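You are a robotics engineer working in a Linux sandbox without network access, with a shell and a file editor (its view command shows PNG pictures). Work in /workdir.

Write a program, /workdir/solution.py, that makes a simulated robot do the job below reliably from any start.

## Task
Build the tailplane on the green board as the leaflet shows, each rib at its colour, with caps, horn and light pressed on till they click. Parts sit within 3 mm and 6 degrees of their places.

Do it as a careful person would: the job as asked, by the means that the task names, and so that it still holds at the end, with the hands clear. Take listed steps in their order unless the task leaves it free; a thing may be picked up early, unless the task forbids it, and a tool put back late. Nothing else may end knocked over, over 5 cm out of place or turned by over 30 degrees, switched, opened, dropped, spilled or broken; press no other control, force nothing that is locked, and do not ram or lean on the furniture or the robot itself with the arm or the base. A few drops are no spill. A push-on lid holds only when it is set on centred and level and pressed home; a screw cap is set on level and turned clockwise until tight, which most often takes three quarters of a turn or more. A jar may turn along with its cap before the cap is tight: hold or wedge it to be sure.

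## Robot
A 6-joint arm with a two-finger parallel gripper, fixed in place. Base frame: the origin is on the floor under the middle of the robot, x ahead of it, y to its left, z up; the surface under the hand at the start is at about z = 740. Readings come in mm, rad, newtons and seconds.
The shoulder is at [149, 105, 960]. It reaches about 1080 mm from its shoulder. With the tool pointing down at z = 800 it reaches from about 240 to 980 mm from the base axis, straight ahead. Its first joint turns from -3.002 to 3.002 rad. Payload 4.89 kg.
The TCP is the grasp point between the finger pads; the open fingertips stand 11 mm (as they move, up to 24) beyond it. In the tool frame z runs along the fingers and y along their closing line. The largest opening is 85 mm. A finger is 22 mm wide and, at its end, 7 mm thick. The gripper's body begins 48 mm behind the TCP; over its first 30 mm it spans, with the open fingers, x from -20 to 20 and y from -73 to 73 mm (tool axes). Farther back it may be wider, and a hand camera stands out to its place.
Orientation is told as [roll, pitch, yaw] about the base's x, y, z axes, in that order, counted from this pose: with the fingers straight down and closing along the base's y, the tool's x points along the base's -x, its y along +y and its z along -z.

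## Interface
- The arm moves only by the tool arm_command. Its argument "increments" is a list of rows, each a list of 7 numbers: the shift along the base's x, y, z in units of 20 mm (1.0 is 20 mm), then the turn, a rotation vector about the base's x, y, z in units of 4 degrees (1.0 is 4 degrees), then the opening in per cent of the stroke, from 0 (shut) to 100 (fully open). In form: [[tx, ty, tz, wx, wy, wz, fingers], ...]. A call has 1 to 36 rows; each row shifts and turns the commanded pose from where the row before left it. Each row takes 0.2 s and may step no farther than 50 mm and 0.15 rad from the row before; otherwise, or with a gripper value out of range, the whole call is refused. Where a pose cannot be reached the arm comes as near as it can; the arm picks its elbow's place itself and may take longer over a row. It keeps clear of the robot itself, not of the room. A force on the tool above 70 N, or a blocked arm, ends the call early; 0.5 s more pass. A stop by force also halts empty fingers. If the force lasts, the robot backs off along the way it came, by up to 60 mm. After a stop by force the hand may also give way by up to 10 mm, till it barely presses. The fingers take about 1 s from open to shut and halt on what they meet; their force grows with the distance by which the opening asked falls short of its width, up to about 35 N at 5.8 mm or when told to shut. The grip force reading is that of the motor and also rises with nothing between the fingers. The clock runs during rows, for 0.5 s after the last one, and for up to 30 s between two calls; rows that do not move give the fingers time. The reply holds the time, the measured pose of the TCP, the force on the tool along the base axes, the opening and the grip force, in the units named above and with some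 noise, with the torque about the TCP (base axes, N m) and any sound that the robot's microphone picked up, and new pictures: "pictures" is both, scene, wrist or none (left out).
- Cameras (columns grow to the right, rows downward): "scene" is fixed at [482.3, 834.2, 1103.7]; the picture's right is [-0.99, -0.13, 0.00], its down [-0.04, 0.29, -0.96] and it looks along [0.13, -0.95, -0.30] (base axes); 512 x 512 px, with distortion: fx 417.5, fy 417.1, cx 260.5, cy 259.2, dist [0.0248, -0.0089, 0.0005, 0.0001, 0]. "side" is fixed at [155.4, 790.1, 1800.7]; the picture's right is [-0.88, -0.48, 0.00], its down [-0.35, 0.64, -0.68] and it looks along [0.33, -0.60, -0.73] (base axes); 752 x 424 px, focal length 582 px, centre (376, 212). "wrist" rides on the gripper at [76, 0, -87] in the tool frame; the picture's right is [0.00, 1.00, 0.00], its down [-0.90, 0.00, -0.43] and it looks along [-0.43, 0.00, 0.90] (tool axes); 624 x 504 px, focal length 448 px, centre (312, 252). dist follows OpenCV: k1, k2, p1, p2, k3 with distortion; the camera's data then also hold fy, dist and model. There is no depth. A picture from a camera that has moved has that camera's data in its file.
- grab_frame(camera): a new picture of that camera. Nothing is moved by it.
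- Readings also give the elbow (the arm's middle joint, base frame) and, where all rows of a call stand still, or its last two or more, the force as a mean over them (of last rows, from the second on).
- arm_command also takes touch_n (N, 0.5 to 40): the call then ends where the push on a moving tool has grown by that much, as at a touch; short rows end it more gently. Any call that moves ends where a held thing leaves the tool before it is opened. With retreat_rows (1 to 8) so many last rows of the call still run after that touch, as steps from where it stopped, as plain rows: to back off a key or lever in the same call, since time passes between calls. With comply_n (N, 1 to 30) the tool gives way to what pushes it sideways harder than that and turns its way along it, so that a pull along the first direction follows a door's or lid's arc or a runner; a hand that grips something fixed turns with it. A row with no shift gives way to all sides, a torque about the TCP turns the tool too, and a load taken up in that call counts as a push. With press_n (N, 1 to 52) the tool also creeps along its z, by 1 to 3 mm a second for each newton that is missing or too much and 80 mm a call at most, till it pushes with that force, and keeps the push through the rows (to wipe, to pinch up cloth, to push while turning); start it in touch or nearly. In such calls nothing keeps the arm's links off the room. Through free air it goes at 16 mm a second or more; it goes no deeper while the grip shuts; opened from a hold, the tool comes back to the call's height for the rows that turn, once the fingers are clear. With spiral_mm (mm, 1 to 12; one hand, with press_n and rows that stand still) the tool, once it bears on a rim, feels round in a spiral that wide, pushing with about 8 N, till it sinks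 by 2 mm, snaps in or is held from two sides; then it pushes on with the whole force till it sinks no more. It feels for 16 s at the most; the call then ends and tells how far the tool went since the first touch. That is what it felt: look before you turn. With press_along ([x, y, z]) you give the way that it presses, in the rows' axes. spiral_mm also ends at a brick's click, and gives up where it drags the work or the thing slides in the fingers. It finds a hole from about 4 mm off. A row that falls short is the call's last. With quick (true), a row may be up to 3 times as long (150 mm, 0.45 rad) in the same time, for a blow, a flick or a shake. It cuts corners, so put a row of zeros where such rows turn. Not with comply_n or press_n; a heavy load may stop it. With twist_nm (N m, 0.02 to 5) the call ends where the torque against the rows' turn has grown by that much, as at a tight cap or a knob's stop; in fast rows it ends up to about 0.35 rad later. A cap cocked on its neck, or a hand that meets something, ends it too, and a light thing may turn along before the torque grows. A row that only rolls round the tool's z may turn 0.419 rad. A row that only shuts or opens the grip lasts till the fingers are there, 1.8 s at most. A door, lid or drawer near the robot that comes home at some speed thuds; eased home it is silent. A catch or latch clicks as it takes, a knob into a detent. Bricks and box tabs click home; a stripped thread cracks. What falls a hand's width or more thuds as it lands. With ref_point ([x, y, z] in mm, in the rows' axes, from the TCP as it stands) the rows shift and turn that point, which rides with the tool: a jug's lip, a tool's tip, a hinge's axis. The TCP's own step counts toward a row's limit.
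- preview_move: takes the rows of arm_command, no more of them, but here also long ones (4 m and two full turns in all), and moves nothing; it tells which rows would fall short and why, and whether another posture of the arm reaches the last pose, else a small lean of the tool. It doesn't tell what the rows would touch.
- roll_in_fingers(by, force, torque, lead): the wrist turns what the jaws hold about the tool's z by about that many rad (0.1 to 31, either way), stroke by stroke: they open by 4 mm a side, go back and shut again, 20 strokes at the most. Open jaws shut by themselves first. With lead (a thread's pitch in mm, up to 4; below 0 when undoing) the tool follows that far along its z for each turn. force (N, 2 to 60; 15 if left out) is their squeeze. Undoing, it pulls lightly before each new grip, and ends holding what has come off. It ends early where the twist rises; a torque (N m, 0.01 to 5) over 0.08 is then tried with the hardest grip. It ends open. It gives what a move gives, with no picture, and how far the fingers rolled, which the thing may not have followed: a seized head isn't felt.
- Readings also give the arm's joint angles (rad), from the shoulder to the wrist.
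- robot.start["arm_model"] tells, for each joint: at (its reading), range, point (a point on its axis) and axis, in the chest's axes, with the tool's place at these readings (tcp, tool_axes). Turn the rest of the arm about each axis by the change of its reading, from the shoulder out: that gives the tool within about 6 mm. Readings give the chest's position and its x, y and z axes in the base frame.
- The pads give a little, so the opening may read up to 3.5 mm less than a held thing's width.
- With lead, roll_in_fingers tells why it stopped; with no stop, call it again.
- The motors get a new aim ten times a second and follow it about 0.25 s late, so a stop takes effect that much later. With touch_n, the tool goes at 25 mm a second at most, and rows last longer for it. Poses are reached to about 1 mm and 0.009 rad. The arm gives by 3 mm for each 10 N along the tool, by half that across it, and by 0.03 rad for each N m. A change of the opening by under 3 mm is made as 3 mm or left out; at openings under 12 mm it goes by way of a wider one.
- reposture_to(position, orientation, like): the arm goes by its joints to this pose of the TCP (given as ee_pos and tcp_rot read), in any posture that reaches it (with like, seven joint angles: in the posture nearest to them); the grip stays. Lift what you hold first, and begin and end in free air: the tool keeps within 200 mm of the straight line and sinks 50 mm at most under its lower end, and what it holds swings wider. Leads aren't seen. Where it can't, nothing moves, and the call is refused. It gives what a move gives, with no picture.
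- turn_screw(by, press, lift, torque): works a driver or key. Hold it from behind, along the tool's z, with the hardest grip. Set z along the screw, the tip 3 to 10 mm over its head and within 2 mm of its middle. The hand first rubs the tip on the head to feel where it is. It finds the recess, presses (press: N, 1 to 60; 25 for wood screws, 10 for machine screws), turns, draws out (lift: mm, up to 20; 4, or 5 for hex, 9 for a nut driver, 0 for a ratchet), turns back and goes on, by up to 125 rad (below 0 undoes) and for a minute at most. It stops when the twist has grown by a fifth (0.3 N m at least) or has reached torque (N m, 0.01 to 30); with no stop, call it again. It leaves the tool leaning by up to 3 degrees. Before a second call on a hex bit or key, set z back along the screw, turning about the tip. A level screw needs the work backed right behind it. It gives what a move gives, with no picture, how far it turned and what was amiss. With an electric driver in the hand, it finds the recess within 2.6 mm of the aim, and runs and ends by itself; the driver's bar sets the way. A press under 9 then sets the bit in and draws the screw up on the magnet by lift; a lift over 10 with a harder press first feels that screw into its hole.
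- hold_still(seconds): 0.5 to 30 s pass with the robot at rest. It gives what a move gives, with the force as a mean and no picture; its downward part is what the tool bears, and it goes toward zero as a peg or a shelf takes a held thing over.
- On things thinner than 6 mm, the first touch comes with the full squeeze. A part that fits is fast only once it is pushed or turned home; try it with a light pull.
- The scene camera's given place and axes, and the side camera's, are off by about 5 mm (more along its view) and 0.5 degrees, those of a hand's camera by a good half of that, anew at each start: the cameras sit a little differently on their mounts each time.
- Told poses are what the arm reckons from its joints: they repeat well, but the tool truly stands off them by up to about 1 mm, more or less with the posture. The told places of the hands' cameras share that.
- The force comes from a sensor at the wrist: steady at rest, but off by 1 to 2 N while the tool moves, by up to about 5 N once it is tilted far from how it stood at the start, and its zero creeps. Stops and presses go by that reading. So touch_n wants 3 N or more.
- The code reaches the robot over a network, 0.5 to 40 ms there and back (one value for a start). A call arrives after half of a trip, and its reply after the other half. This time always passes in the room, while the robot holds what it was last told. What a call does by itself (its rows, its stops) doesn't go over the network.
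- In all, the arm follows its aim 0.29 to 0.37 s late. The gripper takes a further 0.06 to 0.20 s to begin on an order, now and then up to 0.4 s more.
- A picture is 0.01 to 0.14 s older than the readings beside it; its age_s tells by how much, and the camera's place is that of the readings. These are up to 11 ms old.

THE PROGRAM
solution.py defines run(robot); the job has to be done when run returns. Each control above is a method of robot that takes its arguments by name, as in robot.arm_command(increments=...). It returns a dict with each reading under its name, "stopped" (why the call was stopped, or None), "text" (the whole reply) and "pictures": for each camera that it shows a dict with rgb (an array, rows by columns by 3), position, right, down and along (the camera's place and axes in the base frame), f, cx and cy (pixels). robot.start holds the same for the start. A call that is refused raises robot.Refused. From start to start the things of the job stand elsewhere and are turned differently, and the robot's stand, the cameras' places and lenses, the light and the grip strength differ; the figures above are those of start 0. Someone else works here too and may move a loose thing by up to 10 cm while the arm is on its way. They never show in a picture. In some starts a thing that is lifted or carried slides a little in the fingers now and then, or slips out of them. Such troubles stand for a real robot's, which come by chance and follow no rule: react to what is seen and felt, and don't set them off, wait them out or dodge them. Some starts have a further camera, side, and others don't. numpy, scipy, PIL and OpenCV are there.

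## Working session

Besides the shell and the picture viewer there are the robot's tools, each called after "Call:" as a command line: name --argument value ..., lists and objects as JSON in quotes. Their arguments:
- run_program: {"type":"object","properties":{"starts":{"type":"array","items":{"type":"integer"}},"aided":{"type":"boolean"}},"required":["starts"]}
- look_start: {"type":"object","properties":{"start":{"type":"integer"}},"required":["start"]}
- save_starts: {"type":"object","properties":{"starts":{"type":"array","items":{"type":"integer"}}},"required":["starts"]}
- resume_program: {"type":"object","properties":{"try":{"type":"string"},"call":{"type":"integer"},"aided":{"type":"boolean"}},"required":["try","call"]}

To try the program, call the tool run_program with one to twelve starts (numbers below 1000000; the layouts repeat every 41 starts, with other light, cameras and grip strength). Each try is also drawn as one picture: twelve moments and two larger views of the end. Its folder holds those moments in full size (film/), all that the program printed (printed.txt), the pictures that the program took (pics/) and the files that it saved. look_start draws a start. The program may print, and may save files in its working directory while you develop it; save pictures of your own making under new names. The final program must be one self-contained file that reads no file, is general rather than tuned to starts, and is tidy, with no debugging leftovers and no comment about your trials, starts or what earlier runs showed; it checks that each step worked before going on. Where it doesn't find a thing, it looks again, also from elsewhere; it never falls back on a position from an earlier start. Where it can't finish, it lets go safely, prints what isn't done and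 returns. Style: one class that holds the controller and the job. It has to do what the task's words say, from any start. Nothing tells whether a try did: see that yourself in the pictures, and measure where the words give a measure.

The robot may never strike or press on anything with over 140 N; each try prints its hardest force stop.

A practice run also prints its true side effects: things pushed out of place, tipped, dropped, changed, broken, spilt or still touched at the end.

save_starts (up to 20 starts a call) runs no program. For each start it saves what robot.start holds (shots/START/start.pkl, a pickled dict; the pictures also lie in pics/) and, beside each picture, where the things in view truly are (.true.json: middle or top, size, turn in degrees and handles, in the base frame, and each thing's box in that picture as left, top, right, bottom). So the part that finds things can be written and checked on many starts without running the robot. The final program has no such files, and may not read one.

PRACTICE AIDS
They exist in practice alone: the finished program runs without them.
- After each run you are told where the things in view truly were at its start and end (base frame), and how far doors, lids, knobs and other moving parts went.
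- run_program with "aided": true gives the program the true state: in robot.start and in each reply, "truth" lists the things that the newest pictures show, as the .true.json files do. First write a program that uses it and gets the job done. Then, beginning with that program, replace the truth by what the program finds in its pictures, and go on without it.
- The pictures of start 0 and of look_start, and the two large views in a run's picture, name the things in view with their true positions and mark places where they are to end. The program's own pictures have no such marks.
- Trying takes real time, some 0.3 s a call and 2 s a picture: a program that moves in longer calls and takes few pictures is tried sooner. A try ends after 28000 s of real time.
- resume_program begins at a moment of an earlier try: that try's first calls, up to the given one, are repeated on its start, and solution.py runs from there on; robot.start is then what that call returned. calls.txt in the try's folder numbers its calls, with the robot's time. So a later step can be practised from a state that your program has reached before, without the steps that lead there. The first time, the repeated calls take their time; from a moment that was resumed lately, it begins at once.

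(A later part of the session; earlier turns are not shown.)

```bash
cd /workdir && sed -n 331,660p src/h_builder.py
```

```text
                best = score, match
        self.in_hand = pads @ twist(best[1].x) @ local
        return best[1]

    def offset_seen(self, thing, view):
        """How far a thing seems to lie off its pose in a view with the held part."""
        scenes = self.scenes([view], thing)
        scenes[0][1].draw(self.held.shape, inv(view.camera) @ self.tool @ self.in_hand, HAND)
        seen = sight(thing.shape, thing.pose, scenes, (), sigma=(1, 1, 0.2, 0.05, 0.05, 0.3))
        return seen.pose @ inv(thing.pose) if seen.support > 0.4 else np.eye(4)

    def misfit(self, part, views):
        """Measures a part that should be in its seat; returns how far it is off, a degree counting 0.5 mm."""
        scenes = self.scenes(views, part)
        seat = min((part.target @ pose(yaw=yaw) for yaw in part.turns), key=lambda s: part.shape.distance(s, part.pose))
        seen = sight(part.shape, seat, scenes, level(1.5, 1), (1, 1, 0.4, 1.5, 0.3, 1.5))
        others = [sight(part.shape, shifted(seat, Z * up), scenes, (3, 0, 4, 0, 800 / (part.shape.length + 40)), (3, 3, 4, 3, 3, 3))
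                  for up in (3, 9)]
        other = max(others, key=lambda s: s.merit)
        seen = other if other.merit > seen.merit + 0.06 else seen
        if seen.merit < 0.25:
            return np.inf
        ends = [part.shape.middle + side * X * np.ptp(part.shape.corners[:, 0]) / 2 for side in (-1, 1)]
        off = max(*np.linalg.norm(apply(seen.pose, ends) - apply(seat, ends), axis=1),
                  0.5 * np.linalg.norm(difference(seat, seen.pose)[3:]))
        part.pose = seat if off < 1.5 else seen.pose
        return off

    def check(self, parts, step):
        """Looks whether some parts are in their seats, closely where in doubt, and presses home what stands proud."""
        views = [view for x, swing in ((-70, 75), (0, 0), (70, -75))
                 for view in self.look_at(np.array([x, -10, 20]), 290, swing, 5)]
        for part in parts:
            limit = 3.0 if part.step == step else 6.0
            if not part.placed or part.carrier or self.misfit(part, views) < limit - 0.5:
                continue
            for pressed in (False, True):
                off = self.misfit(part, self.look_round(apply(part.seat, part.shape.middle), 170 + 0.3 * part.shape.length))
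                if pressed or not limit < off < 12:
                    break
                self.tamp(part, [10])
            part.placed = off < limit
            if off == np.inf:
                part.lose(part.seat)

    # ------------------------------------------------------------ planning

    def stages(self, part):
        """Poses on the bare bench, within easy reach, where a part may be put down to grip it anew."""
        cell, low = 4.0, np.array([BENCH_X[0], BENCH_Y[0]])
        bare = np.ones((int(np.ptp(BENCH_X) / cell), int(np.ptp(BENCH_Y) / cell)), np.uint8)
        last = np.array(bare.shape) - 1
        bare[tuple(np.clip((self.obstacles(part)[:, :2] - low) // cell, 0, last).astype(int).T)] = 0
        room = np.pad(cv2.distanceTransform(bare, cv2.DIST_L2, 5)[9:-9, 9:-9], 9) * cell
        spots = np.argwhere(bare[::3, ::3]) * 3
        off_reach = np.abs(np.hypot(*(low + spots * cell - self.shoulder[:2]).T) - 600)
        spots, off_reach = spots[off_reach < 200], off_reach[off_reach < 200]
        stages = []
        for rest, yaw in itertools.product(part.rests, (0, 90, 180, 270)):
            rest = pose(yaw=yaw) @ rest
            rest = shifted(rest, -apply(rest, part.shape.middle) * (1, 1, 0))
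            outline = np.unique(apply(rest, part.shape.points)[:, :2] // (2 * cell), axis=0).astype(int) * 2 + 1
            least = room[tuple(np.clip(spots[:, None] + outline, 0, last).T)].min(0)
            worth = (least > 12) * np.minimum(least, 120) * (1 - off_reach / 400)
            for _ in range(3):
                if worth.any():
                    spot = spots[worth.argmax()]
                    stages.append(shifted(rest, np.r_[low + spot * cell, 0]))
                    worth[np.linalg.norm(spots - spot, axis=1) * cell < 200] = 0
        return stages

    def next_carry(self, part):
        """The plan that takes a part to its seat, or to where it can be gripped better."""
        points = self.obstacles(part)
        plan = plan_carry(part, part.pose, part.target, points, self.shoulder, True)
        if plan.cost < 20:
            return plan
        for skewed in (False, True):
            aloft = shifted(part.pose, 150 * Z + 200 * unit((self.shoulder - part.pose[:3, 3]) * (1, 1, 0)))
            if not plan_carry(part, part.pose, aloft, points, self.shoulder, False, skewed).grip:
                continue
            plans = [plan_chain(part, self.stages(part), points, self.shoulder, skewed)]
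            if not plans[0].grip:
                plans += [plan_to_wall(part, wall, side, points, self.shoulder, skewed)
                          for wall in part.walls for side in (0, 180)]
            plan = min(plans, key=lambda plan: plan.cost)
            if plan.grip:
                return plan
        raise NoGrip(f"there is no way to grip the {part.name}")

    # ------------------------------------------------------------ handling

    def take(self, part):
        """Looks closely at a part, grips it and lifts it; returns the plan that it follows."""
        for _ in range(3):
            plan, before = self.next_carry(part), part.pose
            grasp = part.pose @ plan.grasp
            self.opening = plan.opening
            above = self.raised(shifted(grasp, 50 * Z))
            behind = self.raised(grasp @ pose(-Z * min((above - grasp)[2, 3] / -grasp[2, 2], 150)))
            self.travel(behind if self.is_free(behind, self.obstacles()) else above)
            self.confirm(part, self.take_view())
            if part.shape.distance(before, part.pose) < 3:
                break
        grasp = part.pose @ plan.grasp
        self.follow([shifted(grasp, Z * (self.aim - grasp)[2, 3]), shifted(grasp, 40 * Z)])
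        self.settle(shifted(grasp, 40 * Z))
        deepest = shifted(grasp, -Z * plan.grip.sink)
        if self.follow([deepest, deepest], step=5, touch_n=7) and self.tool[2, 3] > grasp[2, 3] + 1.5:
            part.lose(part.pose)
            raise Trouble(f"the fingers met something beside the {part.name}")
        error = untwist(inv(self.tool) @ grasp)
        self.set_opening(0.0)
        if not max(plan.grip.width - 4.5, 1.5) < self.reply["width"] < plan.grip.width + 2.5:
            self.set_opening(plan.opening)
            part.lose(part.pose)
            raise Trouble(f"the fingers missed the {part.name}")
        self.held, self.in_hand = part, twist(error * (1, 0, 1, 0, 1, 0)) @ inv(plan.hold)
        self.follow([shifted(self.aim, 14 * Z)], step=7)
        return plan

    def lower(self, goal, drop):
        """Lowers the held part till it is drop above its goal; returns by how much it falls short.

        Where a chamfer pushes the part aside, the hand gives way.
        """
        tool = goal @ inv(self.in_hand)
        above = shifted(tool, Z * (self.held.entry + 5))
        self.follow([shifted(above, Z * (self.aim - above)[2, 3]), above])
        self.settle(above, np.linalg.norm(apply(self.in_hand, self.held.shape.corners), axis=1).max())
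        idle, depth, pushed = self.force, tool[2, 3] + drop, False
        for attempt in range(14):
            push = self.force - idle
            if attempt == 0 or (pushed and np.linalg.norm(push) < 2.5):
                self.follow([shifted(self.aim, Z * (depth - (0 if drop else 1.5) - self.aim[2, 3]))] * 2,
                            step=3.5, touch_n=9)
                pushed = False
            else:
                aside = np.clip(push[:2] / 5, -1.2, 1.2) * (np.abs(push[:2]) > 1.5)
                if push[2] > 14 and not aside.any():
                    break
                self.follow([shifted(self.aim, np.r_[aside, -2.0 * (push[2] < 14)])] * 2)
                pushed = True
            if self.tool[2, 3] - depth < 1.3:
                break
        return self.tool[2, 3] - depth

    def push(self, forces):
        """Pushes straight down with growing forces till something clicks."""
        for force in forces:
            if not self.clicked:
                self.follow([self.aim] * 7, press_n=force, press_along=[0, 0, -1])
                self.aim = shifted(self.tool, -Z * force / 2.6)
        self.follow([shifted(self.tool, Z)])
        self.aim = self.tool

    def let_go(self, opening, place):
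        self.held.pose, self.held = place, None
        self.set_opening(opening)
        self.rise()

    def put(self, plan):
        """Carries the held part to the goal of its plan, sets it in and lets go."""
        part = self.held
        self.clicked = False
        most = harmless_drop(part, plan.goal, plan.seating)
        site = Site(part.shape, plan.goal, self.obstacles(), self.shoulder, RELEASE_MARGINS, most + 2 * (most > 0) + plan.grip.sink)
        for attempt in range(3):
            hover = shifted(plan.goal, Y * 14 * (part.shape.length > 250))
            self.travel(self.raised(hover @ inv(self.in_hand)))
            view = self.take_view()
            self.gauge(view)
            off_centre = apply(self.in_hand, plan.hold[:3, 3])[1]
            tool = plan.goal @ inv(self.in_hand) @ pose(Y * off_centre)
            (cost,), (opening,), (drop,) = site.stances(tool[None], plan.grip.width)
            if cost == np.inf or not site.admits(tool):
                raise Trouble(f"the {part.name} sits badly in the fingers")
            goal = self.offset_seen(part.carrier or self.board, view) @ plan.goal if plan.seating else plan.goal
            short = self.lower(goal, drop)
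            if short < (3.5 if part.carrier else 1.8) + 2 * attempt or not plan.seating:
                break
        else:
            raise Trouble(f"the {part.name} does not go in")
        pressed = plan.seating and part.carrier is not None
        if pressed and not drop:
            self.push([22])
        self.let_go(opening + self.reply["width"] - plan.grip.width, plan.goal)
        if pressed and not self.clicked:
            self.tamp(part, (25, 38, 51))
        part.placed = self.clicked if pressed else plan.seating

    def tamp(self, part, forces):
        """Presses a part down with the shut fingers."""
        crown = apply(part.pose, part.crown)
        tools = np.array([pose(crown + Z * fingertip(0), rot=turn(Z, yaw) @ DOWN) for yaw in range(0, 360, 30)])
        site = Site(part.shape, part.pose, self.obstacles(part), self.shoulder, RELEASE_MARGINS)
        room = np.minimum(site.others.spare(tools, 0.0)[:, 3], 6)
        tool = tools[np.argmin(posture_costs(tools, 0.0, self.shoulder) - room)]
        self.opening = 0.0
        self.travel(shifted(tool, 25 * Z))
        self.settle(shifted(tool, 14 * Z))
        self.follow([shifted(tool, -4 * Z)] * 2, step=3, touch_n=5)
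        self.push(forces)
        self.rise()

    def stand_up(self, part, wall):
        """Pushes a flat part against a wall with one fingertip and rolls it upright there."""
        thickness, height = np.ptp(part.shape.corners, axis=0)[1:]
        tool, away = roll_start(part, part.pose, wall, self.shoulder), wall.foot[:3, 1]
        start = shifted(tool, away * (wall.gap + 4))
        part.lose(part.pose)
        self.opening = FULL_OPENING
        self.travel(shifted(start, 35 * Z))
        self.settle(shifted(start, 20 * Z))
        if self.follow([start, start], step=5, touch_n=7) and self.tool[2, 3] > start[2, 3] + 2:
            raise Trouble(f"the fingers met something beside the {part.name}")
        self.follow([shifted(tool, -4 * away)] * 2, step=3, touch_n=7)
        radius, corner = height - ROLL_PRELOAD - ROLL_GAP, shifted(self.tool, -away * height - Z * ROLL_GAP)
        arc = [shifted(corner, away * (radius * np.cos(a) + (thickness - ROLL_GAP) * np.sin(a))
                       + Z * (radius * np.sin(a) + ROLL_GAP * np.cos(a))) for a in np.radians(np.linspace(0, 87, 22))]
        self.follow(arc[:1] + arc + arc[-1:] + [shifted(arc[-1], 8 * Z)], step=3)
        self.rise()

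    def shove(self, part):
        """Pushes a part a little way into the open with the shut fingers, or drags it by its top."""
        tool, stroke = plan_shove(part, self.obstacles(part), self.shoulder, self.rng)
        part.lose(shifted(part.pose, stroke / 2))
        self.opening = 0.0
        self.travel(shifted(tool, 45 * Z))
        self.settle(shifted(tool, 40 * Z))
        if self.follow([tool, tool], step=5, touch_n=4):
            tool = shifted(self.tool, -1.5 * Z)
        self.follow([tool, shifted(tool, stroke), shifted(tool, stroke)], step=5, touch_n=14)
        self.follow([shifted(self.tool, Z - 3 * unit(stroke))])
        self.rise()

    def set_aside(self):
        """Puts the held part down on the bare bench, or else where the hand is."""
        part, width = self.held, self.reply["width"]
        self.rise()
        stages = [stage @ pose(yaw=yaw) for stage in self.stages(part) for yaw in part.turns]
        tools = np.reshape(stages, (-1, 4, 4)) @ inv(self.in_hand)
        costs = posture_costs(tools, width, self.shoulder, 30) + 0.01 * np.linalg.norm((tools - self.tool)[:, :3, 3], axis=1)
        for tool in tools[np.argsort(costs)[:np.isfinite(costs).sum()]]:
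            with contextlib.suppress(NoWay):
                self.travel(self.raised(tool, 20))
                break
        self.follow([shifted(self.aim, -Z * (self.aim[2, 3] - BENCH_Z))], step=4, touch_n=5)
        self.let_go(min(width + 12, FULL_OPENING), self.tool @ self.in_hand)
        part.lose(part.pose)

    # ------------------------------------------------------------ the job

    def prepare(self):
        """Finds the board, the leaflet's stand and the parts."""
        views = self.find_board()
        for x, distance, swing, tilt in ((0, 330, 0, -25), (-60, 260, 75, 0), (60, 260, -75, 0), (0, 250, 0, 15)):
            views += self.look_at(x * X, distance, swing, tilt)
        self.calibrate(views)
        views += self.survey()
        self.leaflet.pose = spot_leaflet(self.leaflet.shape, self.scenes(views)).pose
        for part in sorted(self.parts, key=lambda part: part.name == "root block"):
            self.locate(part, views)

    def carry(self, part):
        """Brings a part to its seat or, failing that, to where it is easier to get at."""
        if part.pose is None:
            self.find_again(part)
        try:
            plan = self.take(part)
        except NoGrip:
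            return self.shove(part)
        self.put(plan)
        if plan.wall:
            self.stand_up(part, plan.wall)

    def mount_part(self, part):
        """Carries a part till it is in its seat or has given trouble too often."""
        troubles = 0
        for _ in range(12):
            try:
                self.carry(part)
            except Trouble as trouble:
                print(f"Trouble: {trouble}.")
                troubles += 1
                if self.held is not None:
                    self.set_aside()
                self.rise()
            if part.placed or troubles > 4:
                return

    def build(self):
        self.prepare()
        for step in sorted({part.step for part in self.parts}):
            due = [part for part in self.parts if part.step <= step]
            for _ in range(3):
                for part in due:
                    if not part.placed:
                        self.mount_part(part)
                self.check(due, step)
                if all(part.placed for part in due):
                    break
            else:
                raise Trouble(f"step {step} of the leaflet could not be finished")

    def run(self):
        try:
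            self.build()
        except Trouble as trouble:
            print(f"Stopped: {trouble}.")
        self.follow([self.raised(self.aim, 200)])
        missing = [part.name for part in self.parts if not part.placed]
        print(f"Not in place: {', '.join(missing)}." if missing else "The tailplane is built.")


def run(robot):
    TailplaneBuilder(robot).run()
```

```bash
cd /workdir && cat src/f_find.py
```

```text
# ---------------------------------------------------------------- finding things

def grey_gains(colours):
    """Gains that make the nearly grey ones among some colours grey."""
    colours = np.vstack([colours[np.linalg.norm(tones(colours)[:, 1:], axis=1) < 0.25], [[128] * 3]]) + 1.0
    return 1 / np.median(colours / colours.mean(1, keepdims=True), axis=0)


def bench_colours(view):
    x, y, _ = np.moveaxis(view.ground(BENCH_Z), -1, 0)
    return view.rgb[(np.abs(x) < 450) & (y > -245) & (y < 170) & ((np.abs(x) > 220) | (y < -125)) & ~view.hand]


def spot_board(views, shoulder):
    """The likeliest pose of the board within the arm's reach, and how much of it looks green."""
    cell = 6.0
    xs, ys = (at + np.arange(-1200, 1201, cell) for at in shoulder[:2])
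    total, weights = np.zeros((len(ys), len(xs))), 1e-9
    for view in views:
        green = ramp(-view.tones[..., 1], 0.08, 0.16) * ramp(view.tones[..., 2], -0.3, -0.15)
        flat, weight = view.flatten(np.float32(green), xs, ys, 0.0)
        total, weights = total + flat * (weight > 0), weights + (weight > 0)
    evidence = np.float32(total / weights - 0.3 * (weights > 0.5))
    within = np.abs(np.hypot(xs - shoulder[0], ys[:, None] - shoulder[1]) - 700) < 300
    best = (-np.inf, None)
    for yaw in range(0, 180, 3):
        stamp = np.zeros((91, 91), np.uint8)
        corners = np.array(oblong((-205, 205), (-117, 117))) @ turn(Z, yaw)[:2, :2].T / cell + 45
        cv2.fillPoly(stamp, [np.round(corners * 16).astype(np.int32)], 1, shift=4)
        ring = cv2.dilate(stamp, np.ones((7, 7))) - stamp
        score = within * cv2.filter2D(evidence, -1, np.float32(stamp - 1.0 * ring) / stamp.sum(),
                                      borderType=cv2.BORDER_CONSTANT)
        row, col = np.unravel_index(score.argmax(), score.shape)
        if score[row, col] > best[0]:
            best = score[row, col], pose((xs[col], ys[row], 0), yaw)
    score, found = best
    if apply(inv(found), shoulder)[1] > 0:
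        found = found @ pose(yaw=180)
    return found, score / 0.7


def stamp(shape, place, size, cell):
    """The materials of a shape as seen from straight above, round the origin."""
    image = np.full((size, size), BENCH, np.uint8)
    faces = [(apply(place, corners), material) for corners, normal, material in shape.faces
             if normal @ place[2, :3] > 0.05]
    for corners, material in sorted(faces, key=lambda face: face[0][:, 2].max()):
        outline = np.round((corners[:, :2] / cell + size // 2) * 16).astype(np.int32)
        cv2.fillPoly(image, [outline], material, shift=4)
    return image


def guesses(shape, rest, period, scenes, window, count):
    """The poses within a window of the bench in which a resting shape best covers its colours."""
    cell = 2.0
    xs, ys = (np.arange(*limits, cell) for limits in window)
    rest = shifted(rest, -apply(rest, shape.middle) * (1, 1, 0))
    skin = apply(rest, shape.skin)
    radius = np.hypot(*skin[:, :2].T).max()
    size = 2 * int(radius / cell) + 11
    shares = np.bincount(stamp(shape, rest, size, cell).ravel(), minlength=len(MATERIALS))
    shares[BENCH] = 0
    evidence = {}
    for material in np.flatnonzero(shares > 0.1 * shares.sum()):
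        flats = [view.flatten(view.likeness(MATERIALS[material]) * (canvas.material <= BOARD), xs, ys,
                              min(np.percentile(skin[:, 2], 70), skin[:, 2].min() + 30))
                 for view, canvas in scenes]
        evidence[material] = sum(f * w for f, w in flats) / (sum(w for _, w in flats) + 1e-3)
    best, best_yaw = np.zeros((2, len(ys), len(xs)), np.float32)
    for yaw in np.arange(0, period, 3 if radius > 100 else 6 if radius > 30 else 15):
        image = stamp(shape, pose(yaw=yaw) @ rest, size, cell)
        body = np.uint8(image != BENCH)
        ring = cv2.dilate(body, np.ones((9, 9))) - cv2.dilate(body, np.ones((3, 3)))
        score = sum(cv2.filter2D(seen, -1, np.float32((image == m) / body.sum() - 0.7 * ring / ring.sum()),
                                 borderType=cv2.BORDER_CONSTANT) for m, seen in evidence.items())
        best_yaw[score > best] = yaw
        best = np.maximum(best, score)
    found, floor = [], max(0.1, 0.5 * best.max())
    while len(found) < count and best.max() > floor:
        row, col = np.unravel_index(best.argmax(), best.shape)
        found.append(pose((xs[col], ys[row], 0), best_yaw[row, col]) @ rest)
        cv2.circle(best, (int(col), int(row)), int(np.clip(0.2 * radius, 12, 40) / cell), 0, -1)
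    return found


@dataclass
class Sighting:
    """A pose of a shape with the shares of its edges and colours that the pictures bear out."""
    pose: np.ndarray
    support: float = 0.0
    colour: float = 0.0

    @property
    def merit(self):
        return self.support * np.sqrt(self.colour)


def colour_share(outlines):
    """How well the worst matched of a shape's main materials shows where it should."""
    seen = {}
    for outline in outlines:
        canvas, view = outline.canvas, outline.view
        own = (canvas.owner == SELF) & ~view.hand
        for material in set(np.unique(canvas.material[own])) - {BOARD, STEEL, HOLE}:
            inner = cv2.erode(np.uint8(own & (canvas.material == material)), np.ones((2, 2))) > 0
            seen.setdefault(material, []).append(view.likeness(MATERIALS[material])[inner])
    seen = [np.concatenate(values) for values in seen.values()]
    return min([min(1.0, values.mean() / 0.6) for values in seen if len(values) > 20], default=0.0)


def sight(shape, guess, scenes, ranges, sigma=(5, 5, 0.3, 0.1, 0.1, 5), most=4):
    """Refines a guess in the views that show it best.

    ranges and sigma go with shifts along, across and up, and turns about these three.
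    """
    marks = apply(guess, shape.points[::max(1, len(shape.points) // 60)])
    worth = np.array([sample(np.float32(~view.hand), view.project(marks)[None])[0]
                      / np.linalg.norm(view.camera[:3, 3] - marks, axis=1) for view, _ in scenes])
    chosen = []
    while len(chosen) < most and worth.max(initial=0) > 1e-4:
        chosen.append(worth.sum(1).argmax())
        worth[:, worth[chosen[-1]] > 0] *= 0.3
        worth[chosen[-1]] = 0
    scenes = [scenes[i] for i in chosen]
    if not scenes:
        return Sighting(guess)
    long_side = guess[:3, 0] if abs(guess[2, 0]) < 0.7 else guess[:3, 2]
    pivot = pose(apply(guess, shape.middle), heading(long_side))
    local = inv(pivot) @ guess
    match = align(shape, scenes, lambda x, view: inv(view.camera) @ pivot @ twist(x) @ local, sigma,
                  {key: size for key, size in enumerate(ranges) if size})
    return Sighting(pivot @ twist(match.x) @ local, match.support, colour_share(match.outlines))


def level(shift, spin):
    """The ranges for a sighting that keeps its height and its tilt."""
    return shift, shift, 0, 0, 0, spin


def search(part, rests, scenes, window=(BENCH_X, BENCH_Y)):
    """The best sighting of a part that lies in one of some resting poses."""
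    length, sightings = part.shape.length, []
    for rest in rests:
        period = 360 / len(part.turns) if rest[2, 2] > 0.9 else 360
        for guess in guesses(part.shape, rest, period, scenes, window, 3):
            guess = shifted(guess, -Z * BENCH_Z * np.all(np.abs(apply(guess, part.shape.middle)[:2]) < BOARD_HALF))
            pivot = pose(apply(guess, part.shape.middle))
            flips = (0, 180) if period == 360 else (0,)
            sightings += [sight(part.shape, pivot @ pose(yaw=flip) @ inv(pivot) @ guess, scenes,
                                level(5 + 0.03 * length, 0 if period < 90 else 3 + 300 / length)) for flip in flips]
    return max(sightings, key=lambda s: s.merit, default=Sighting(None))


RELIEF_CELL = 0.5


def height_map(points, low, high):
    """The height of the bench, or of the points on it, in a grid between two corners."""
    size = np.ceil((high - low)[:2] / RELIEF_CELL).astype(int)
    cells = np.round((points - low)[:, :2] / RELIEF_CELL).astype(int)
    inside = np.all((cells >= 0) & (cells < size), axis=1)
    heights = np.full(size, BENCH_Z, np.float32)
    np.maximum.at(heights, tuple(cells[inside].T), points[inside, 2].astype(np.float32))
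    return cv2.morphologyEx(heights, cv2.MORPH_CLOSE, np.ones((9, 9)))


class Clues:
    """What one view shows of a shape's colours and of edges that nothing known explains."""

    def __init__(self, shape, view, canvas):
        self.view, self.camera = view, np.float32(inv(view.camera))
        self.nearness = np.where(view.hand, np.float32(1), canvas.nearness)
        x, y, _ = np.moveaxis(view.ground(BENCH_Z + 15), -1, 0)
        on_bench = (x > BENCH_X[0] - 20) & (x < BENCH_X[1]) & (y > BENCH_Y[0] - 25) & (y < BENCH_Y[1])
        materials = {face[2] for face in shape.faces} - {STEEL, HOLE, INK}
        likes = [(view.likeness(MATERIALS[m]) * on_bench, np.uint8(canvas.material == m)) for m in materials]
        like = np.max([grown(like, 1) for like, _ in likes], 0)
        new = np.max([grown(like * (1 - grown(known, 3)), 2) for like, known in likes], 0)
        self.colour = np.float32(0.8 * new + 1.4 * np.minimum(1.5 * like, 1) - 1.2)
        slopes = np.array(view.slopes(1)) * np.float32([1, 2, 2])
        steepest = np.square(slopes).sum(0).argmax(-1)[None, ..., None]
        gx, gy = np.take_along_axis(slopes, steepest, -1)[..., 0]
        edges = (cv2.Canny(np.int16(1000 * gx), np.int16(1000 * gy), 50, 110, L2gradient=True) > 0) & ~view.hand
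        drawn = np.float32(canvas.material + 16.0 * canvas.owner + 0.02 * canvas.light)
        edges &= (grown(drawn, 2) + grown(-drawn, 2) < 0.9) & (grown(like, 3) > 0.3)
        slant = np.degrees(np.arctan2(gx, -gy))
        self.distances = np.array([
            cv2.distanceTransform(np.uint8(~edges | (np.abs(wrap(2 * (slant - angle))) > 45)), cv2.DIST_L2, 3)
            for angle in np.arange(0, 180, 15)])

    def look_up(self, x, y, z):
        """The pixel numbers of points in the camera's frame, and whether the view can show them."""
        view, depth = self.view, np.maximum(z, 20)
        col, row = (np.int32(a / depth * np.float32(f) + np.float32(c + 0.5))
                    for a, f, c in zip((x, y), view.focal, view.centre))
        within = (col >= 0) & (col < view.size[1]) & (row >= 0) & (row < view.size[0]) & (z > 20)
        cells = (row * view.size[1] + col) * within
        return cells, within & (self.nearness.take(cells) * (z - 3) < 1)

    def edge_fit(self, shape, ids, rots, origins, slack):
        """For many poses, how much of some edge points lies on edges, and how much could."""
        rots = self.camera[:3, :3] @ rots
        origins = np.float32(apply(self.camera, origins))
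        points, tangents = np.float32(shape.points[ids]), np.float32(shape.tangents[ids])
        x, y, z = (rots[:, i] @ points.T + origins[:, i:i + 1] for i in range(3))
        tx, ty, tz = (rots[:, i] @ tangents.T for i in range(3))
        eyes = -np.einsum("pij,pi->pj", rots, origins)
        one, two = (eyes @ np.float32(n[ids].T) > np.sum(n[ids] * points, 1) for n in (shape.side1, shape.side2))
        cells, seen = self.look_up(x, y, z)
        dx, dy = tx - tz * x / z, ty - tz * y / z
        weights = (np.float32(one != two) + np.float32(0.3 * shape.sharp[ids]) * (one & two)) * np.hypot(dx, dy) * seen
        bins = np.int32(np.arctan2(dy, dx) * np.float32(12 / np.pi) + np.float32(24.5)) % 12
        fit = np.maximum(1 - self.distances.take(bins * self.nearness.size + cells) / np.float32(slack), 0)
        return (weights * fit).sum(1), weights.sum(1)


def grown(image, pixels):
    return cv2.dilate(image, np.ones((2 * pixels + 1,) * 2))


def novelty(clues, low, size, cell):
    """A grid that is high where the views agree on a shape's colours."""
    points = np.float32(low + cell * np.indices(size).reshape(3, -1).T)
    total, views = np.zeros((2, len(points)), np.float32)
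    for clue in clues:
        cells, seen = clue.look_up(*(clue.camera[:3, :3] @ points.T + clue.camera[:3, 3:]))
        total += seen * clue.colour.take(cells)
        views += seen
    return (total / (views + 1)).reshape(size)


def hunt(shape, scenes, points, window, rng):
    """The best sighting of a shape that has fallen on to some points, in whatever pose.

    Random poses are let down till they touch; those that best fit colours and edges are varied further.
    """
    cell = 2.0 if shape.length < 100 else 3.0
    low, high = np.array([*window, (BENCH_Z, 100)], float).T
    size = np.ceil((high - low) / cell).astype(int)
    clues = [Clues(shape, *scene) for scene in scenes]
    fine = novelty(clues, low, size, cell)
    coarse = gaussian_filter(np.maximum(fine, 0), min(5, 0.1 * shape.length) / cell)
    seeds = low + cell * np.argwhere((coarse > 0.25 * coarse.max()) & (fine > 0.15))
    if not len(seeds):
        return Sighting(None)
    floor = cv2.erode(height_map(points, low, high), np.ones((5, 5)))
    telling = shape.lengths * np.where(shape.sharp, 1, 0.5)
    ids = rng.choice(len(telling), min(int(110 + 0.4 * shape.length), len(telling)), False, telling / telling.sum())
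    marks = np.float32(shape.points[ids] - shape.middle)
    levers = np.sqrt(np.square(marks).mean(0).sum() - np.square(marks).mean(0))

    def let_down(rots, spots, sharpness):
        x, y, z = np.moveaxis(rots @ marks.T, 1, 0)
        x, y = x + np.float32(spots[:, :1] - low[0]), y + np.float32(spots[:, 1:2] - low[1])
        under = floor.take(np.ravel_multi_index([np.int32(a / RELIEF_CELL) for a in (x, y)], floor.shape, "clip"))
        spots = np.c_[spots[:, :2], (under - z).max(1)]
        cells = [np.int32(a / cell + 0.5) for a in (x, y, z + spots[:, 2:] - BENCH_Z)]
        grid = np.float32(sharpness * fine + 2 * (1 - sharpness) * coarse)
        scores = 0.4 * grid.take(np.ravel_multi_index(cells, size, "clip")).mean(1) - 0.001 * spots[:, 2]
        good = np.argsort(-scores)[:6000]
        fit, most = np.sum([clue.edge_fit(shape, ids, rots[good], spots[good] - rots[good] @ shape.middle,
                                          12 - 9 * sharpness) for clue in clues], 0)
        scores[good] += fit / (most + 0.3 * len(ids))
        return spots, scores

    count = 40000
    rolls = np.where(rng.random(count) < 0.5, rng.uniform(0, 360, count), 90 * rng.integers(4, size=count))
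    pitches = rng.normal(0, 3500 / shape.length, count) * rng.random(count)
    rots = Rotation.from_euler("xyz", np.c_[rolls, pitches, rng.uniform(0, 360, count)], degrees=True)
    spots = rng.choice(seeds, count) + rots.apply(X) * rng.normal(0, 0.12 * shape.length, (count, 1))
    for sharpness in np.linspace(0, 1, 20):
        matrices = np.float32(rots.as_matrix())
        spots, scores = let_down(matrices, spots, sharpness)
        order = np.argsort(-scores)
        places = np.round(spots[order, :2] / (10 + 0.1 * shape.length))
        best = order[np.sort(np.unique(np.c_[places, np.round(1.5 * matrices[order].reshape(-1, 9))],
                                       axis=0, return_index=True)[1])[:250]]
        found = [pose(spots[i], rot=matrices[i]) @ pose(-shape.middle) for i in best]
        parents = np.repeat(best, 32)
        steps = np.exp(rng.uniform(-1, 2.5 - sharpness, (len(parents), 1))) * (np.arange(len(parents)) % 32 > 0)[:, None]
        quarters = rng.integers(1, 4, steps.shape) * (rng.random(steps.shape) < 0.15) * (steps > 0)
        flips = np.pi / 2 * quarters * np.eye(3)[rng.integers(3, size=len(parents))]
        swings = 0.5 * steps / levers * rng.normal(size=flips.shape)
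        rots = rots[parents] * Rotation.from_rotvec(flips) * Rotation.from_rotvec(swings)
        spots = np.clip(spots[parents] + 0.7 * steps * rng.normal(size=flips.shape), low, high)
    distinct = []
    for guess in found:
        if len(distinct) < 10 and all(np.percentile(tree.query(apply(guess, marks + shape.middle))[0], 92) > 2.2
                                      for _, tree in distinct):
            distinct.append((guess, KDTree(apply(guess, shape.skin))))
    swing = np.minimum(np.degrees(2.5 / levers), 15)
    return max((sight(shape, guess, scenes, (3, 3, 3, swing[0], *[min(swing[1:])] * 2), (3, 3, 2, 8, 4, 6))
                for guess, _ in distinct), key=lambda s: s.merit)


def steadied(part, seen, scenes):
    """A sighting, or the nearest one with the tilt of a resting pose if that fits about as well."""
    if seen.pose is None:
        return seen
    place = part.righted(seen.pose)
    up = max(((rest @ pose(yaw=yaw))[2, :3] for rest in part.rests for yaw in part.turns), key=lambda u: u @ place[2, :3])
    pivot = pose(apply(place, part.shape.middle))
    guess = pivot @ pose(rot=Rotation.align_vectors([Z], [place[:3, :3] @ up])[0].as_matrix()) @ inv(pivot) @ place
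    rested = sight(part.shape, guess, scenes, (2, 2, 2, 0, 0, 500 / part.shape.length), (3, 3, 2, 0.1, 0.1, 15))
    return rested if rested.merit > 0.93 * seen.merit else seen


def spot_leaflet(shape, scenes):
    """The leaflet behind the board, found by the white margin along its lower edge."""
    margin = Shape().box((-210, 210), (-4, 4), (0, 1), "white").done()
    found = guesses(margin, pose(Z * BENCH_Z), 180, scenes, (BENCH_X, (125, BENCH_Y[1])), 2)
    found = [g @ pose(yaw=0 if g[0, 0] > 0 else 180) @ pose(-7 * Y) for g in found]
    return max((sight(shape, g, scenes, level(14, 3), most=5) for g in found),
               key=lambda s: s.support, default=Sighting(None))
```

```bash
cd /workdir && for f in dev/dbg.py dev/e9.py dev/p.py dev/rp.py dev/t18.py dev/t19.py dev/t20.py dev/t21.py dev/res.py dev/sm.sh dev/ed.py mk.sh; do echo "#### $f"; cat $f; done; nproc; free -g
```

```text
#### dev/dbg.py


# ======================= development logging =======================
import time as _time, pickle as _pickle, traceback as _tb
np.set_printoptions(precision=1,suppress=True,linewidth=220)
_log=open('log.txt','w'); _n=[0]; _tiles=[]; _last=[None]; _fits=[]
def LOG(*a): print(*a,file=_log,flush=True)
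class _Robot:
    def __init__(s,r): s.r=r; s.start=r.start; s.Refused=r.Refused
    def __getattr__(s,k):
        f=getattr(s.r,k)
        def g(**kw):
            out=f(**kw); _n[0]+=1; _widths[_n[0]]=out.get('width')
            extra=[l for l in out['text'].split('\n') if not l.startswith(('time','ee_pos','tcp_rot','force','mean force','ft_torque','width','grasp_force','joint','elbow','chest','wrist','stopped in row')) and l.strip()]
            if out['stopped'] or (extra and k!='grab_frame') or 'press_n' in kw or (_inlower[0] and ('touch_n' in kw or _inlower[0]>1)):
                if _inlower[0]: _inlower[0]=2
                b=_B[0]; R=b.jig[:3,:3].T; t=apply(inv(b.jig),out['ee_pos'])
                LOG('      #%d'%_n[0],{q:v for q,v in kw.items() if q not in('increments','press_along')},'tcp',t,'F',R@out['force'],'T',np.round(100*R@out['ft_torque']),'w',out['width'],(out['stopped'] or '').replace('the force on the tool changed by as much as was asked','touch').replace('; the commanded pose now lies on the row\'s line, as far along as the tool got','')[:150],' | '.join(extra)[:260])
            return out
        return g
_inlower=[0]; _B=[None]; _widths={}
_align=align
def align(*a,**k):
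    _last[0]=m=_align(*a,**k); _fits.append(m); del _fits[:-8]; return m
def _tile(label,m=None):
    m=m or _last[0]
    for o in m.outlines[:1]:
        im=np.clip(255*(o.view.rgb[...,::-1]/255.)**0.77,0,255).astype(np.uint8)
        a=np.maximum(o.pixels.min(0)-30,0).astype(int); b=(o.pixels.max(0)+30).astype(int); im=im[a[1]:b[1],a[0]:b[0]]
        z=min(3,420/max(im.shape[:2])); im=cv2.resize(im,None,fx=z,fy=z,interpolation=cv2.INTER_CUBIC)
        for p in o.pixels: cv2.circle(im,tuple(np.round(((p-a+0.5)*z-0.5)*16).astype(int).tolist()),10,(255,0,255),-1,cv2.LINE_AA,4)
        im=np.pad(im,((16,0),(0,max(0,150-im.shape[1])),(0,0))); cv2.putText(im,'%d %s'%(_n[0],label),(1,12),0,0.42,(255,255,255),1,cv2.LINE_AA)
        import os; os.makedirs('fits',exist_ok=True); cv2.imwrite('fits/%03d_%s.jpg'%(_n[0],label.replace(' ','_')),im,[1,92])
def _wrap(name,after,before=None):
    f=getattr(TailplaneBuilder,name,None)
    if f is None: return
    def g(self,*a,**k):
        ctx=before(self,*a,**k) if before else None; t0=_time.process_time()
        try: r=f(self,*a,**k)
        except Trouble as e:
            LOG('   !! #%d %s: %s'%(_n[0],name,e))
            if name in('confirm','gauge') and _last[0]: _tile('FAIL '+name); LOG('      support %.2f colour %.2f'%(_last[0].support,colour_share(_last[0].outlines)))
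            raise
        after(self,r,ctx,_time.process_time()-t0,*a,**k); return r
    setattr(TailplaneBuilder,name,g)
def _state(b):
    _pickle.dump(dict(jig=b.jig,gains=b.gains,mount=b.mount,err=b.mount_error,leaflet=b.leaflet.pose,parts=[(p.pose,p.placed) for p in b.parts]),open('state%03d.pkl'%_n[0],'wb'))
def _q(): return 'sup %.2f col %.2f'%(_last[0].support,colour_share(_last[0].outlines))
def _plan(b,p,c,t,part,*a):
    LOG('   plan cost %.1f w %.0f open %.0f tip'%(p.cost,p.grip.width,p.opening),apply(p.hold,Z*fingertip(p.grip.width)),'lean %.0f %.0f'%(lean(part.pose@p.grasp),lean(p.goal@p.hold)),'skew' if not np.allclose(p.hold,p.grasp) else '','goal',untwist(p.goal),'%.1fs'%t)
_wrap('next_carry',_plan)
_wrap('calibrate',lambda b,r,c,t,v:LOG('calibrated',untwist(b.jig),untwist(b.mount_error),'%.2f'%r.support))
_wrap('locate',lambda b,r,c,t,p,*a,**k:LOG('   #%d locate %-17s %.2f'%(_n[0],p.name,r),*([] if p.pose is None else [apply(p.pose,p.shape.middle).round(),'up',p.pose[2,:3].round(2).tolist(),'yaw %.0f'%heading(p.pose[:,0])]),'%.0fs'%t))
for _k in('stand_up','shove'): _wrap(_k,lambda *a:_inlower.__setitem__(0,0),lambda b,p,*a,_k=_k:(LOG('   #%d %s'%(_n[0],_k),p.name),_state(b),_inlower.__setitem__(0,2)))
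_wrap('confirm',lambda b,r,c,t,p,*a:(LOG('   #%d confirm'%_n[0],_q(),difference(c,p.pose)),_tile('confirm '+p.name)),lambda b,p,*a:p.pose)
_wrap('gauge',lambda b,r,c,t,*a:(LOG('   #%d gauge'%_n[0],'sup %.2f col %.2f'%(r.support,colour_share(r.outlines)),r.x,'+-',r.spread,'w',b.reply['width'],'%.1fs'%t),_tile('gauge '+b.held.name,r)))
_wrap('offset_seen',lambda b,r,c,t,th,v:(LOG('   offset',th.name,_q(),difference(th.pose,r@th.pose)),th is b.board or _tile('offset '+th.name)))
def _insp(b,r,c,t,p,v):
    s=min((p.seat@pose(yaw=y) for y in p.turns),key=lambda s:p.shape.distance(s,p.pose))
    if r>1.5 or p.step==max(q.step for q in b.parts if q.placed or q is p):
        LOG('   #%d misfit %-16s %.1f'%(_n[0],p.name,r),difference(s,p.pose),len(v),'!!' if r>2.5 else '')
_wrap('misfit',_insp)
_wrap('check',lambda b,r,c,t,*a:(LOG('   check %.0fs'%t),_state(b)))
_wrap('find_again',lambda *a:None,lambda b,p:(LOG('   find_again',p.name,p.last_at),_state(b)))
_wrap('follow',lambda *a,**k:None); _wrap('put',lambda *a,**k:None); _wrap('set_aside',lambda *a,**k:LOG('   set aside'))
_wrap('lower',lambda b,r,c,t,g,d,*a:(LOG('   lower drop %.0f short'%d,np.round(r,1),'off',difference(g,b.tool@b.in_hand)),_inlower.__setitem__(0,0)),lambda *a:_inlower.__setitem__(0,1))
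_wrap('take',lambda b,r,c,t,p:LOG('   #%d took w %.1f'%(_n[0],b.reply['width'])),lambda b,p:(LOG('== %s (after #%d, t=%.0f)'%(p.name,_n[0],b.reply['time'])),_state(b)))
for _k in('push','tamp','feel_in'): _wrap(_k,lambda b,r,c,t,*a,_k=_k,**k:LOG('   #%d %s'%(_n[0],_k),a[-1],'clicked',b.clicked))
_run=run
def run(robot):
    _pickle.dump(robot.start,open('start.pkl','wb')); r=_Robot(robot); _init=TailplaneBuilder.__init__
    def init(self,*a): _B[0]=self; _init(self,*a)
    TailplaneBuilder.__init__=init
    try: _run(r)
    except Exception: LOG(_tb.format_exc()); raise
    finally: LOG('end #%d cpu %.0f'%(_n[0],_time.process_time())); _state(_B[0]); _pickle.dump(_widths,open('widths.pkl','wb'))
#### dev/e9.py

# drops parts on purpose and lets the program recover
import random as _random
def _drop(b,plan,share):
    part=b.held; hover=b.raised(plan.goal@inv(b.in_hand)); path=b.route(hover)
    poses=[b.aim]
    for g in path:
        s=poses[-1]; c=difference(s,g); n=int(max(np.linalg.norm(c[:3])/40,np.linalg.norm(c[3:])/7.5))+1
        poses+=[moved(s,c*(i+1)/n) for i in range(n)]
    k=max(2,int(share*(len(poses)-1))); poses=(poses+[poses[-1]]*3)[max(0,k+3-36):k+4]
    if np.linalg.norm((poses[0]-b.aim)[:3,3])>1: b.follow([poses[0]])
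    ch=[difference(b.jig@p,b.jig@q) for p,q in zip(poses,poses[1:])]
    rows=[[*c[:3]/20,*c[3:]/4,0.0 if i<len(ch)-4 else min(100,(b.reply['width']+14)/0.85)] for i,c in enumerate(ch)]
    b.opening=rows[-1][-1]*0.85; b.read(b.robot.arm_command(increments=np.array(rows).tolist())); b.aim=poses[-1]
    b.held=None; part.lose(poses[-3]@b.in_hand); LOG('   FORCED DROP',part.name,'%.2f'%share,part.last_at)
_put=TailplaneBuilder.put; _dropped=set(); _rng=[None]
def _put2(b,plan):
    p=b.held
    if p.name in _todo and p.name not in _dropped:
        _dropped.add(p.name); _drop(b,plan,_rng[0].uniform(0.15,0.95)); raise Trouble('x')
    _put(b,plan)
TailplaneBuilder.put=_put2; _todo=set()
def _build(b):
    _rng[0]=rng=_random.Random(int(b.robot.start['ee_pos'][0]*10)+SEED)
    _todo.update(p.name for p in b.parts if re.search(DROP,p.name) and rng.random()<SHARE)
    b.prepare()
    for step in sorted({p.step for p in b.parts}):
        due=[p for p in b.parts if p.step<=step]
        if step>LAST: break
        if all(p.placed for p in due): continue
        for _ in range(2):
            for p in due:
                if not p.placed and not hasattr(p,'failed'):
                    b.mount_part(p)
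                    if not p.placed: p.failed=True; LOG('GAVE UP',p.name); print('GAVE UP',p.name)
            b.check(due,step)
            if all(p.placed or hasattr(p,'failed') for p in due): break
        if sum(hasattr(p,'failed') for p in due)>1: break
TailplaneBuilder.build=_build
_print=print
def print(*a,**k):
    if k or not str(a[0]).startswith('Trouble'): _print(*a,**k)
#### dev/p.py
DROP,SHARE,SEED,LAST='spar|rib',0.75,1,3
#### dev/rp.py
"""replay helper: a builder at call n of a run"""
from lib import *
import json,re,os
class Fake:
    def __init__(s,start): s.start=start
    def grab_frame(s,camera): return {'pictures':{'wrist':s.pic}}
def picture(run,n):
    calls=[int(l.split()[0]) for l in open(run+'/calls.txt') if 'grab_frame' in l]
    n=sorted(int(os.path.basename(f)[:3]) for f in glob.glob(run+'/pics/*_wrist.png'))[calls.index(n)-len(calls)]
    j=json.load(open(f'{run}/pics/{n:03d}_wrist.json')); j=j.get('camera',j) if isinstance(j.get('camera'),dict) else j
    j['rgb']=cv2.imread(f'{run}/pics/{n:03d}_wrist.png')[...,::-1].copy(); return j
def at(tag,n,width=None):
    run=glob.glob(f'/workdir/runs/{tag}*')[0]; s=int(run.split('start')[-1])
    f=f'{run}/start.pkl' if os.path.exists(f'{run}/start.pkl') else f'/workdir/shots/{s}/start.pkl'
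    b=TailplaneBuilder(Fake(pickle.load(open(f,'rb')))); b.run=run
    st=pickle.load(open([f for f in sorted(glob.glob(run+'/state*.pkl')) if int(f[-7:-4])<=n][-1],'rb'))
    b.jig,b.gains,b.mount,b.mount_error,b.leaflet.pose=st['jig'],st['gains'],st['mount'],st['err'],st['leaflet']; b.room.pose=np.eye(4)
    for p,(q,ok) in zip(b.parts,st['parts']): p.pose,p.placed=q,ok
    b.P={p.name:p for p in b.parts}
    return b
def shot(b,n,width=None):
    b.robot.pic=picture(b.run,n)
    if width is None: width=[w for k,w in pickle.load(open(b.run+'/widths.pkl','rb')).items() if k<=n and w is not None][-1]
    b.reply={'width':width}; v=b.take_view(); b.tool=b.aim=inv(b.jig)@v.told@inv(b.mount); return v
#### dev/t18.py
from rp import *
import sys
def grabs(tag,a,b):
    run=glob.glob(f'/workdir/runs/{tag}*')[0]
    return [c for c in (int(l.split()[0]) for l in open(run+'/calls.txt') if 'grab_frame' in l) if a<c<=b]
def crop(v,p,r=110,z=1.8):
    c=np.clip(v.project(np.array([p],float))[0].astype(int),r,np.array(v.size[::-1])-r)
    im=np.clip(255*(v.rgb[...,::-1]/255.)**0.77,0,255).astype(np.uint8)[c[1]-r:c[1]+r,c[0]-r:c[0]+r]
    return cv2.resize(im,None,fx=z,fy=z,interpolation=cv2.INTER_CUBIC)[::-1,::-1]
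if __name__=='__main__':
    ims=[]
    for tag,a,e,p in (('016_start2',191,200,(-265,-120,10)),('016_start0',212,221,(-100,-70,20))):
        b=at(tag,a+1); ims+=[crop(shot(b,c),p) for c in grabs(tag,a,e)]
    sheet(ims,1600)
#### dev/t19.py
from rp import *
import sys,re
def desc(b,p,pl):
    tip=apply(pl.hold,Z*fingertip(pl.grip.width))
    return '[%.0f ax%d w%.0f/%.0f tip%s lean %.0f>%.0f%s -> %s]'%(pl.cost,pl.grip.axis,pl.grip.width,pl.opening,tip.round().astype(int).tolist(),lean(p.pose@pl.grasp),lean(pl.goal@pl.hold),' skew' if not np.allclose(pl.hold,pl.grasp) else '','SEAT' if pl.seating else 'up%s at%s'%(pl.goal[2,:3].round().astype(int).tolist(),apply(pl.goal,p.shape.middle)[:2].round().astype(int).tolist()))
def chain(b,p):
    out=[]; t0=time.time(); keep=p.pose
    for k in range(6):
        try: pl=b.next_carry(p)
        except Trouble as e: out.append('NO WAY'); break
        out.append(desc(b,p,pl))
        if pl.seating or pl.wall: break
        p.pose=pl.goal
    p.pose=keep
    return '\n        '.join(out)+' %.0fs'%(time.time()-t0)
if __name__=='__main__':
    b=at('016_start4',60)
    b=at('016_start4',38); start=[p.pose for p in b.parts]
    for p in b.parts:
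        if re.search(sys.argv[1],p.name):
            for r in p.rests[1:]:
                q=pose(yaw=30)@r; p.pose=shifted(q,(np.array([230,-195,0]) if p.step>2 else np.array([0,90,12]))-apply(q,p.shape.middle)*(1,1,0))
                if p.step==2: p.pose=shifted(r,np.array([0,90,12])-apply(r,p.shape.middle)*(1,1,0))
                elif p.step<7: p.pose=shifted(q,np.array([0,-190,0])-apply(q,p.shape.middle)*(1,1,0))
                print(p.name,'up',r[2,:3].round(1),'\n       ',chain(b,p),flush=True)
        p.pose=p.seat; p.placed=True
#### dev/t20.py
from t16 import *
from t19 import chain
pat=sys.argv[1]
for tag in sys.argv[2:]:
    known=pickle.load(open(f'/workdir/dev/hunt_{tag}.pkl','rb'))
    for name,a,cs,at_ in drops(tag):
        if not re.search(pat,name) or known.get(name) is None: continue
        b=at(tag,a); p=b.P[name]; k=b.parts.index(p)
        for q in b.parts[:k]: 
            if q.step<p.step and not q.placed: q.pose=None
        p.pose=p.righted(known[name])
        print(tag[4:],name,apply(p.pose,p.shape.middle).round(),'up',p.pose[2,:3].round(2),'yaw %.0f'%heading(p.pose[:,0]),chain(b,p).replace('\n       ',''),flush=True)
#### dev/t21.py
from rp import *
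from t19 import chain
b=at('016_start4',38); P=b.P
def case(name,xy,yaw,rest,z=0):
    p=P[name]; keep=p.pose; q=pose(yaw=yaw)@p.rests[rest]; p.pose=shifted(q,np.r_[xy,z]-apply(q,p.shape.middle)*(1,1,0))
    for k in range(2):
        c=chain(b,p); print(name,apply(p.pose,p.shape.middle).round(),p.pose[2,:3].round(1),c.replace('\n       ',''))
        if 'NO WAY' not in c: break
        t0=time.time(); tool,s=plan_shove(p,b.obstacles(p),b.shoulder,b.rng); tip=apply(tool,Z*fingertip(0)); print('   shove tip',tip.round(1),'yaw %.0f'%heading(tool[:,0]),'stroke',s.round(),'%.1fs'%(time.time()-t0))
        own=apply(p.pose,p.shape.skin); p.pose=shifted(p.pose,s-unit(s)*max(0,np.linalg.norm((own-tip)[:,:2],axis=1).min()-9))
    p.pose=keep
for n in('main spar',): P[n].pose=P[n].seat; P[n].placed=True
P['root bracket'].pose=P['rear stringer'].pose=P['front stringer'].pose=None; case('hinge spar',(0,-132),0,1)
P['hinge spar'].pose=P['hinge spar'].seat
case('red rib',(-224,-10),90,1); case('red rib',(-224,-10),90,2); case('red rib',(0,-134),0,1); case('red rib',(0,-190),0,3)
for p in b.parts[:13]: p.pose=p.seat; p.placed=True
#,22),0,0,12); case('root cap',(100,-124),0,1)
#### dev/res.py
"""res.py tag call ...: writes dev/st.py, which lets a resumed program start from the builder's state"""
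import sys,glob,pickle,base64,numpy as np
sts=[]
for tag,n in zip(sys.argv[1::2],map(int,sys.argv[2::2])):
    run=glob.glob(f'/workdir/runs/{tag}*')[0]; start=pickle.load(open(run+'/start.pkl','rb'))
    f=[f for f in sorted(glob.glob(run+'/state*.pkl')) if int(f[-7:-4])<=n][-1]; print(f)
    st=pickle.load(open(f,'rb')); st['arm']={k:start[k] for k in('arm_model','chest position')}; st['n']=n
    st['t']=[float(l.split()[1]) for l in open(run+'/calls.txt') if l.split()[0]==str(n)][0]; sts.append(st)
open('/workdir/dev/st.py','w').write('''
import base64 as _b64
_STS=_pickle.loads(_b64.b64decode(%r))
_init0=TailplaneBuilder.__init__
def _init1(b,robot):
    _ST=min(_STS,key=lambda s:abs(s['t']-robot.start['time'])); _n[0]=_ST['n']
    robot.start=dict(robot.start,**_ST['arm']); robot.start['pictures']=robot.grab_frame(camera='wrist')['pictures']; _pickle.dump(robot.start,open('start.pkl','wb'))
    _init0(b,robot); b.jig,b.gains,b.mount,b.mount_error,b.leaflet.pose=(_ST[k] for k in('jig','gains','mount','err','leaflet')); b.room.pose=np.eye(4)
    for p,(q,ok) in zip(b.parts,_ST['parts']): p.pose,p.placed=q,ok
    b.read(robot.start); b.aim=b.tool; b.opening=85.0; b.P={p.name:p for p in b.parts}
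TailplaneBuilder.__init__=_init1
TailplaneBuilder.prepare=lambda b:None
''' % base64.b64encode(pickle.dumps(sts)))
#### dev/sm.sh
#!/bin/bash
# sm.sh tag [from] [lines]: only what is out of the ordinary
awk "/${2:-==}/,0" /workdir/runs/$1*/log.txt | grep -E "==|!!|DROP|locate|plan cost|GAVE|shove|stand_up|aside|tamp|push|reach|Error|Trace|end #" | grep -v -E " (put|follow|confirm|next_carry):" | python3 -c "
import sys,re
last=None
for l in sys.stdin:
    l=re.sub(r' +',' ',l.strip()).replace('[ ','['); l=re.sub(r' [0-9.]+s$','',l)
    if l.startswith('=='):
        name=l[3:l.index(' (')]; n=re.search(r'#\d+',l)[0]
        print(('\n== '+name if name!=last else '')+' '+n,end=' '); last=name; continue
    m=re.match(r'plan cost (\S+) w (\S+) open (\S+) tip \[.*?\] lean (\S+) (\S+) (skew )?goal \[(\S+) (\S+) (\S+)',l)
    if m: l='P(c%.0f w%s/%s %s>%s %s@%.0f,%.0f,%.0f)'%(float(m[1]),m[2],m[3],m[4],m[5],m[6] or '',float(m[7]),float(m[8]),float(m[9]))
    l=re.sub(r'FORCED DROP .*? (0\.\d+) .*',r'DROP',l); l=re.sub(r'^#\d+ (push|tamp) .*? clicked ',r'\1 ',l)
    l=re.sub(r'locate '+(last or 'zz')+' ','L',l).replace('. ',' ').replace('.]',']').replace(', ',',').replace('.0,',',').replace('.0]',']').replace('-0,','0,')
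    print(l[:140],end='; ')
print()
" | head -${3:-60}
#### dev/ed.py
def sub(path,old,new,count=1):
    path='/workdir/src/'+path if '/' not in path else path
    s=open(path).read(); assert s.count(old)>=1,(path,old); assert count!=1 or s.count(old)==1,('ambiguous',old); open(path,'w').write(s.replace(old,new))
def between(path,start,end,new):
    path='/workdir/src/'+path if '/' not in path else path
    s=open(path).read(); a=s.index(start); b=s.index(end,a+1); open(path,'w').write(s[:a]+new+s[b:])
#### mk.sh
#!/bin/bash
# mk.sh [extra dev files]: assembles solution.py
cd /workdir && cat src/*.py "$@" > solution.py && python -m py_compile solution.py && python -m pyflakes solution.py 2>/dev/null | head
2
               total        used        free      shared  buff/cache   available
Mem:               3           0           3           0           0           3
Swap:              0           0           0
```

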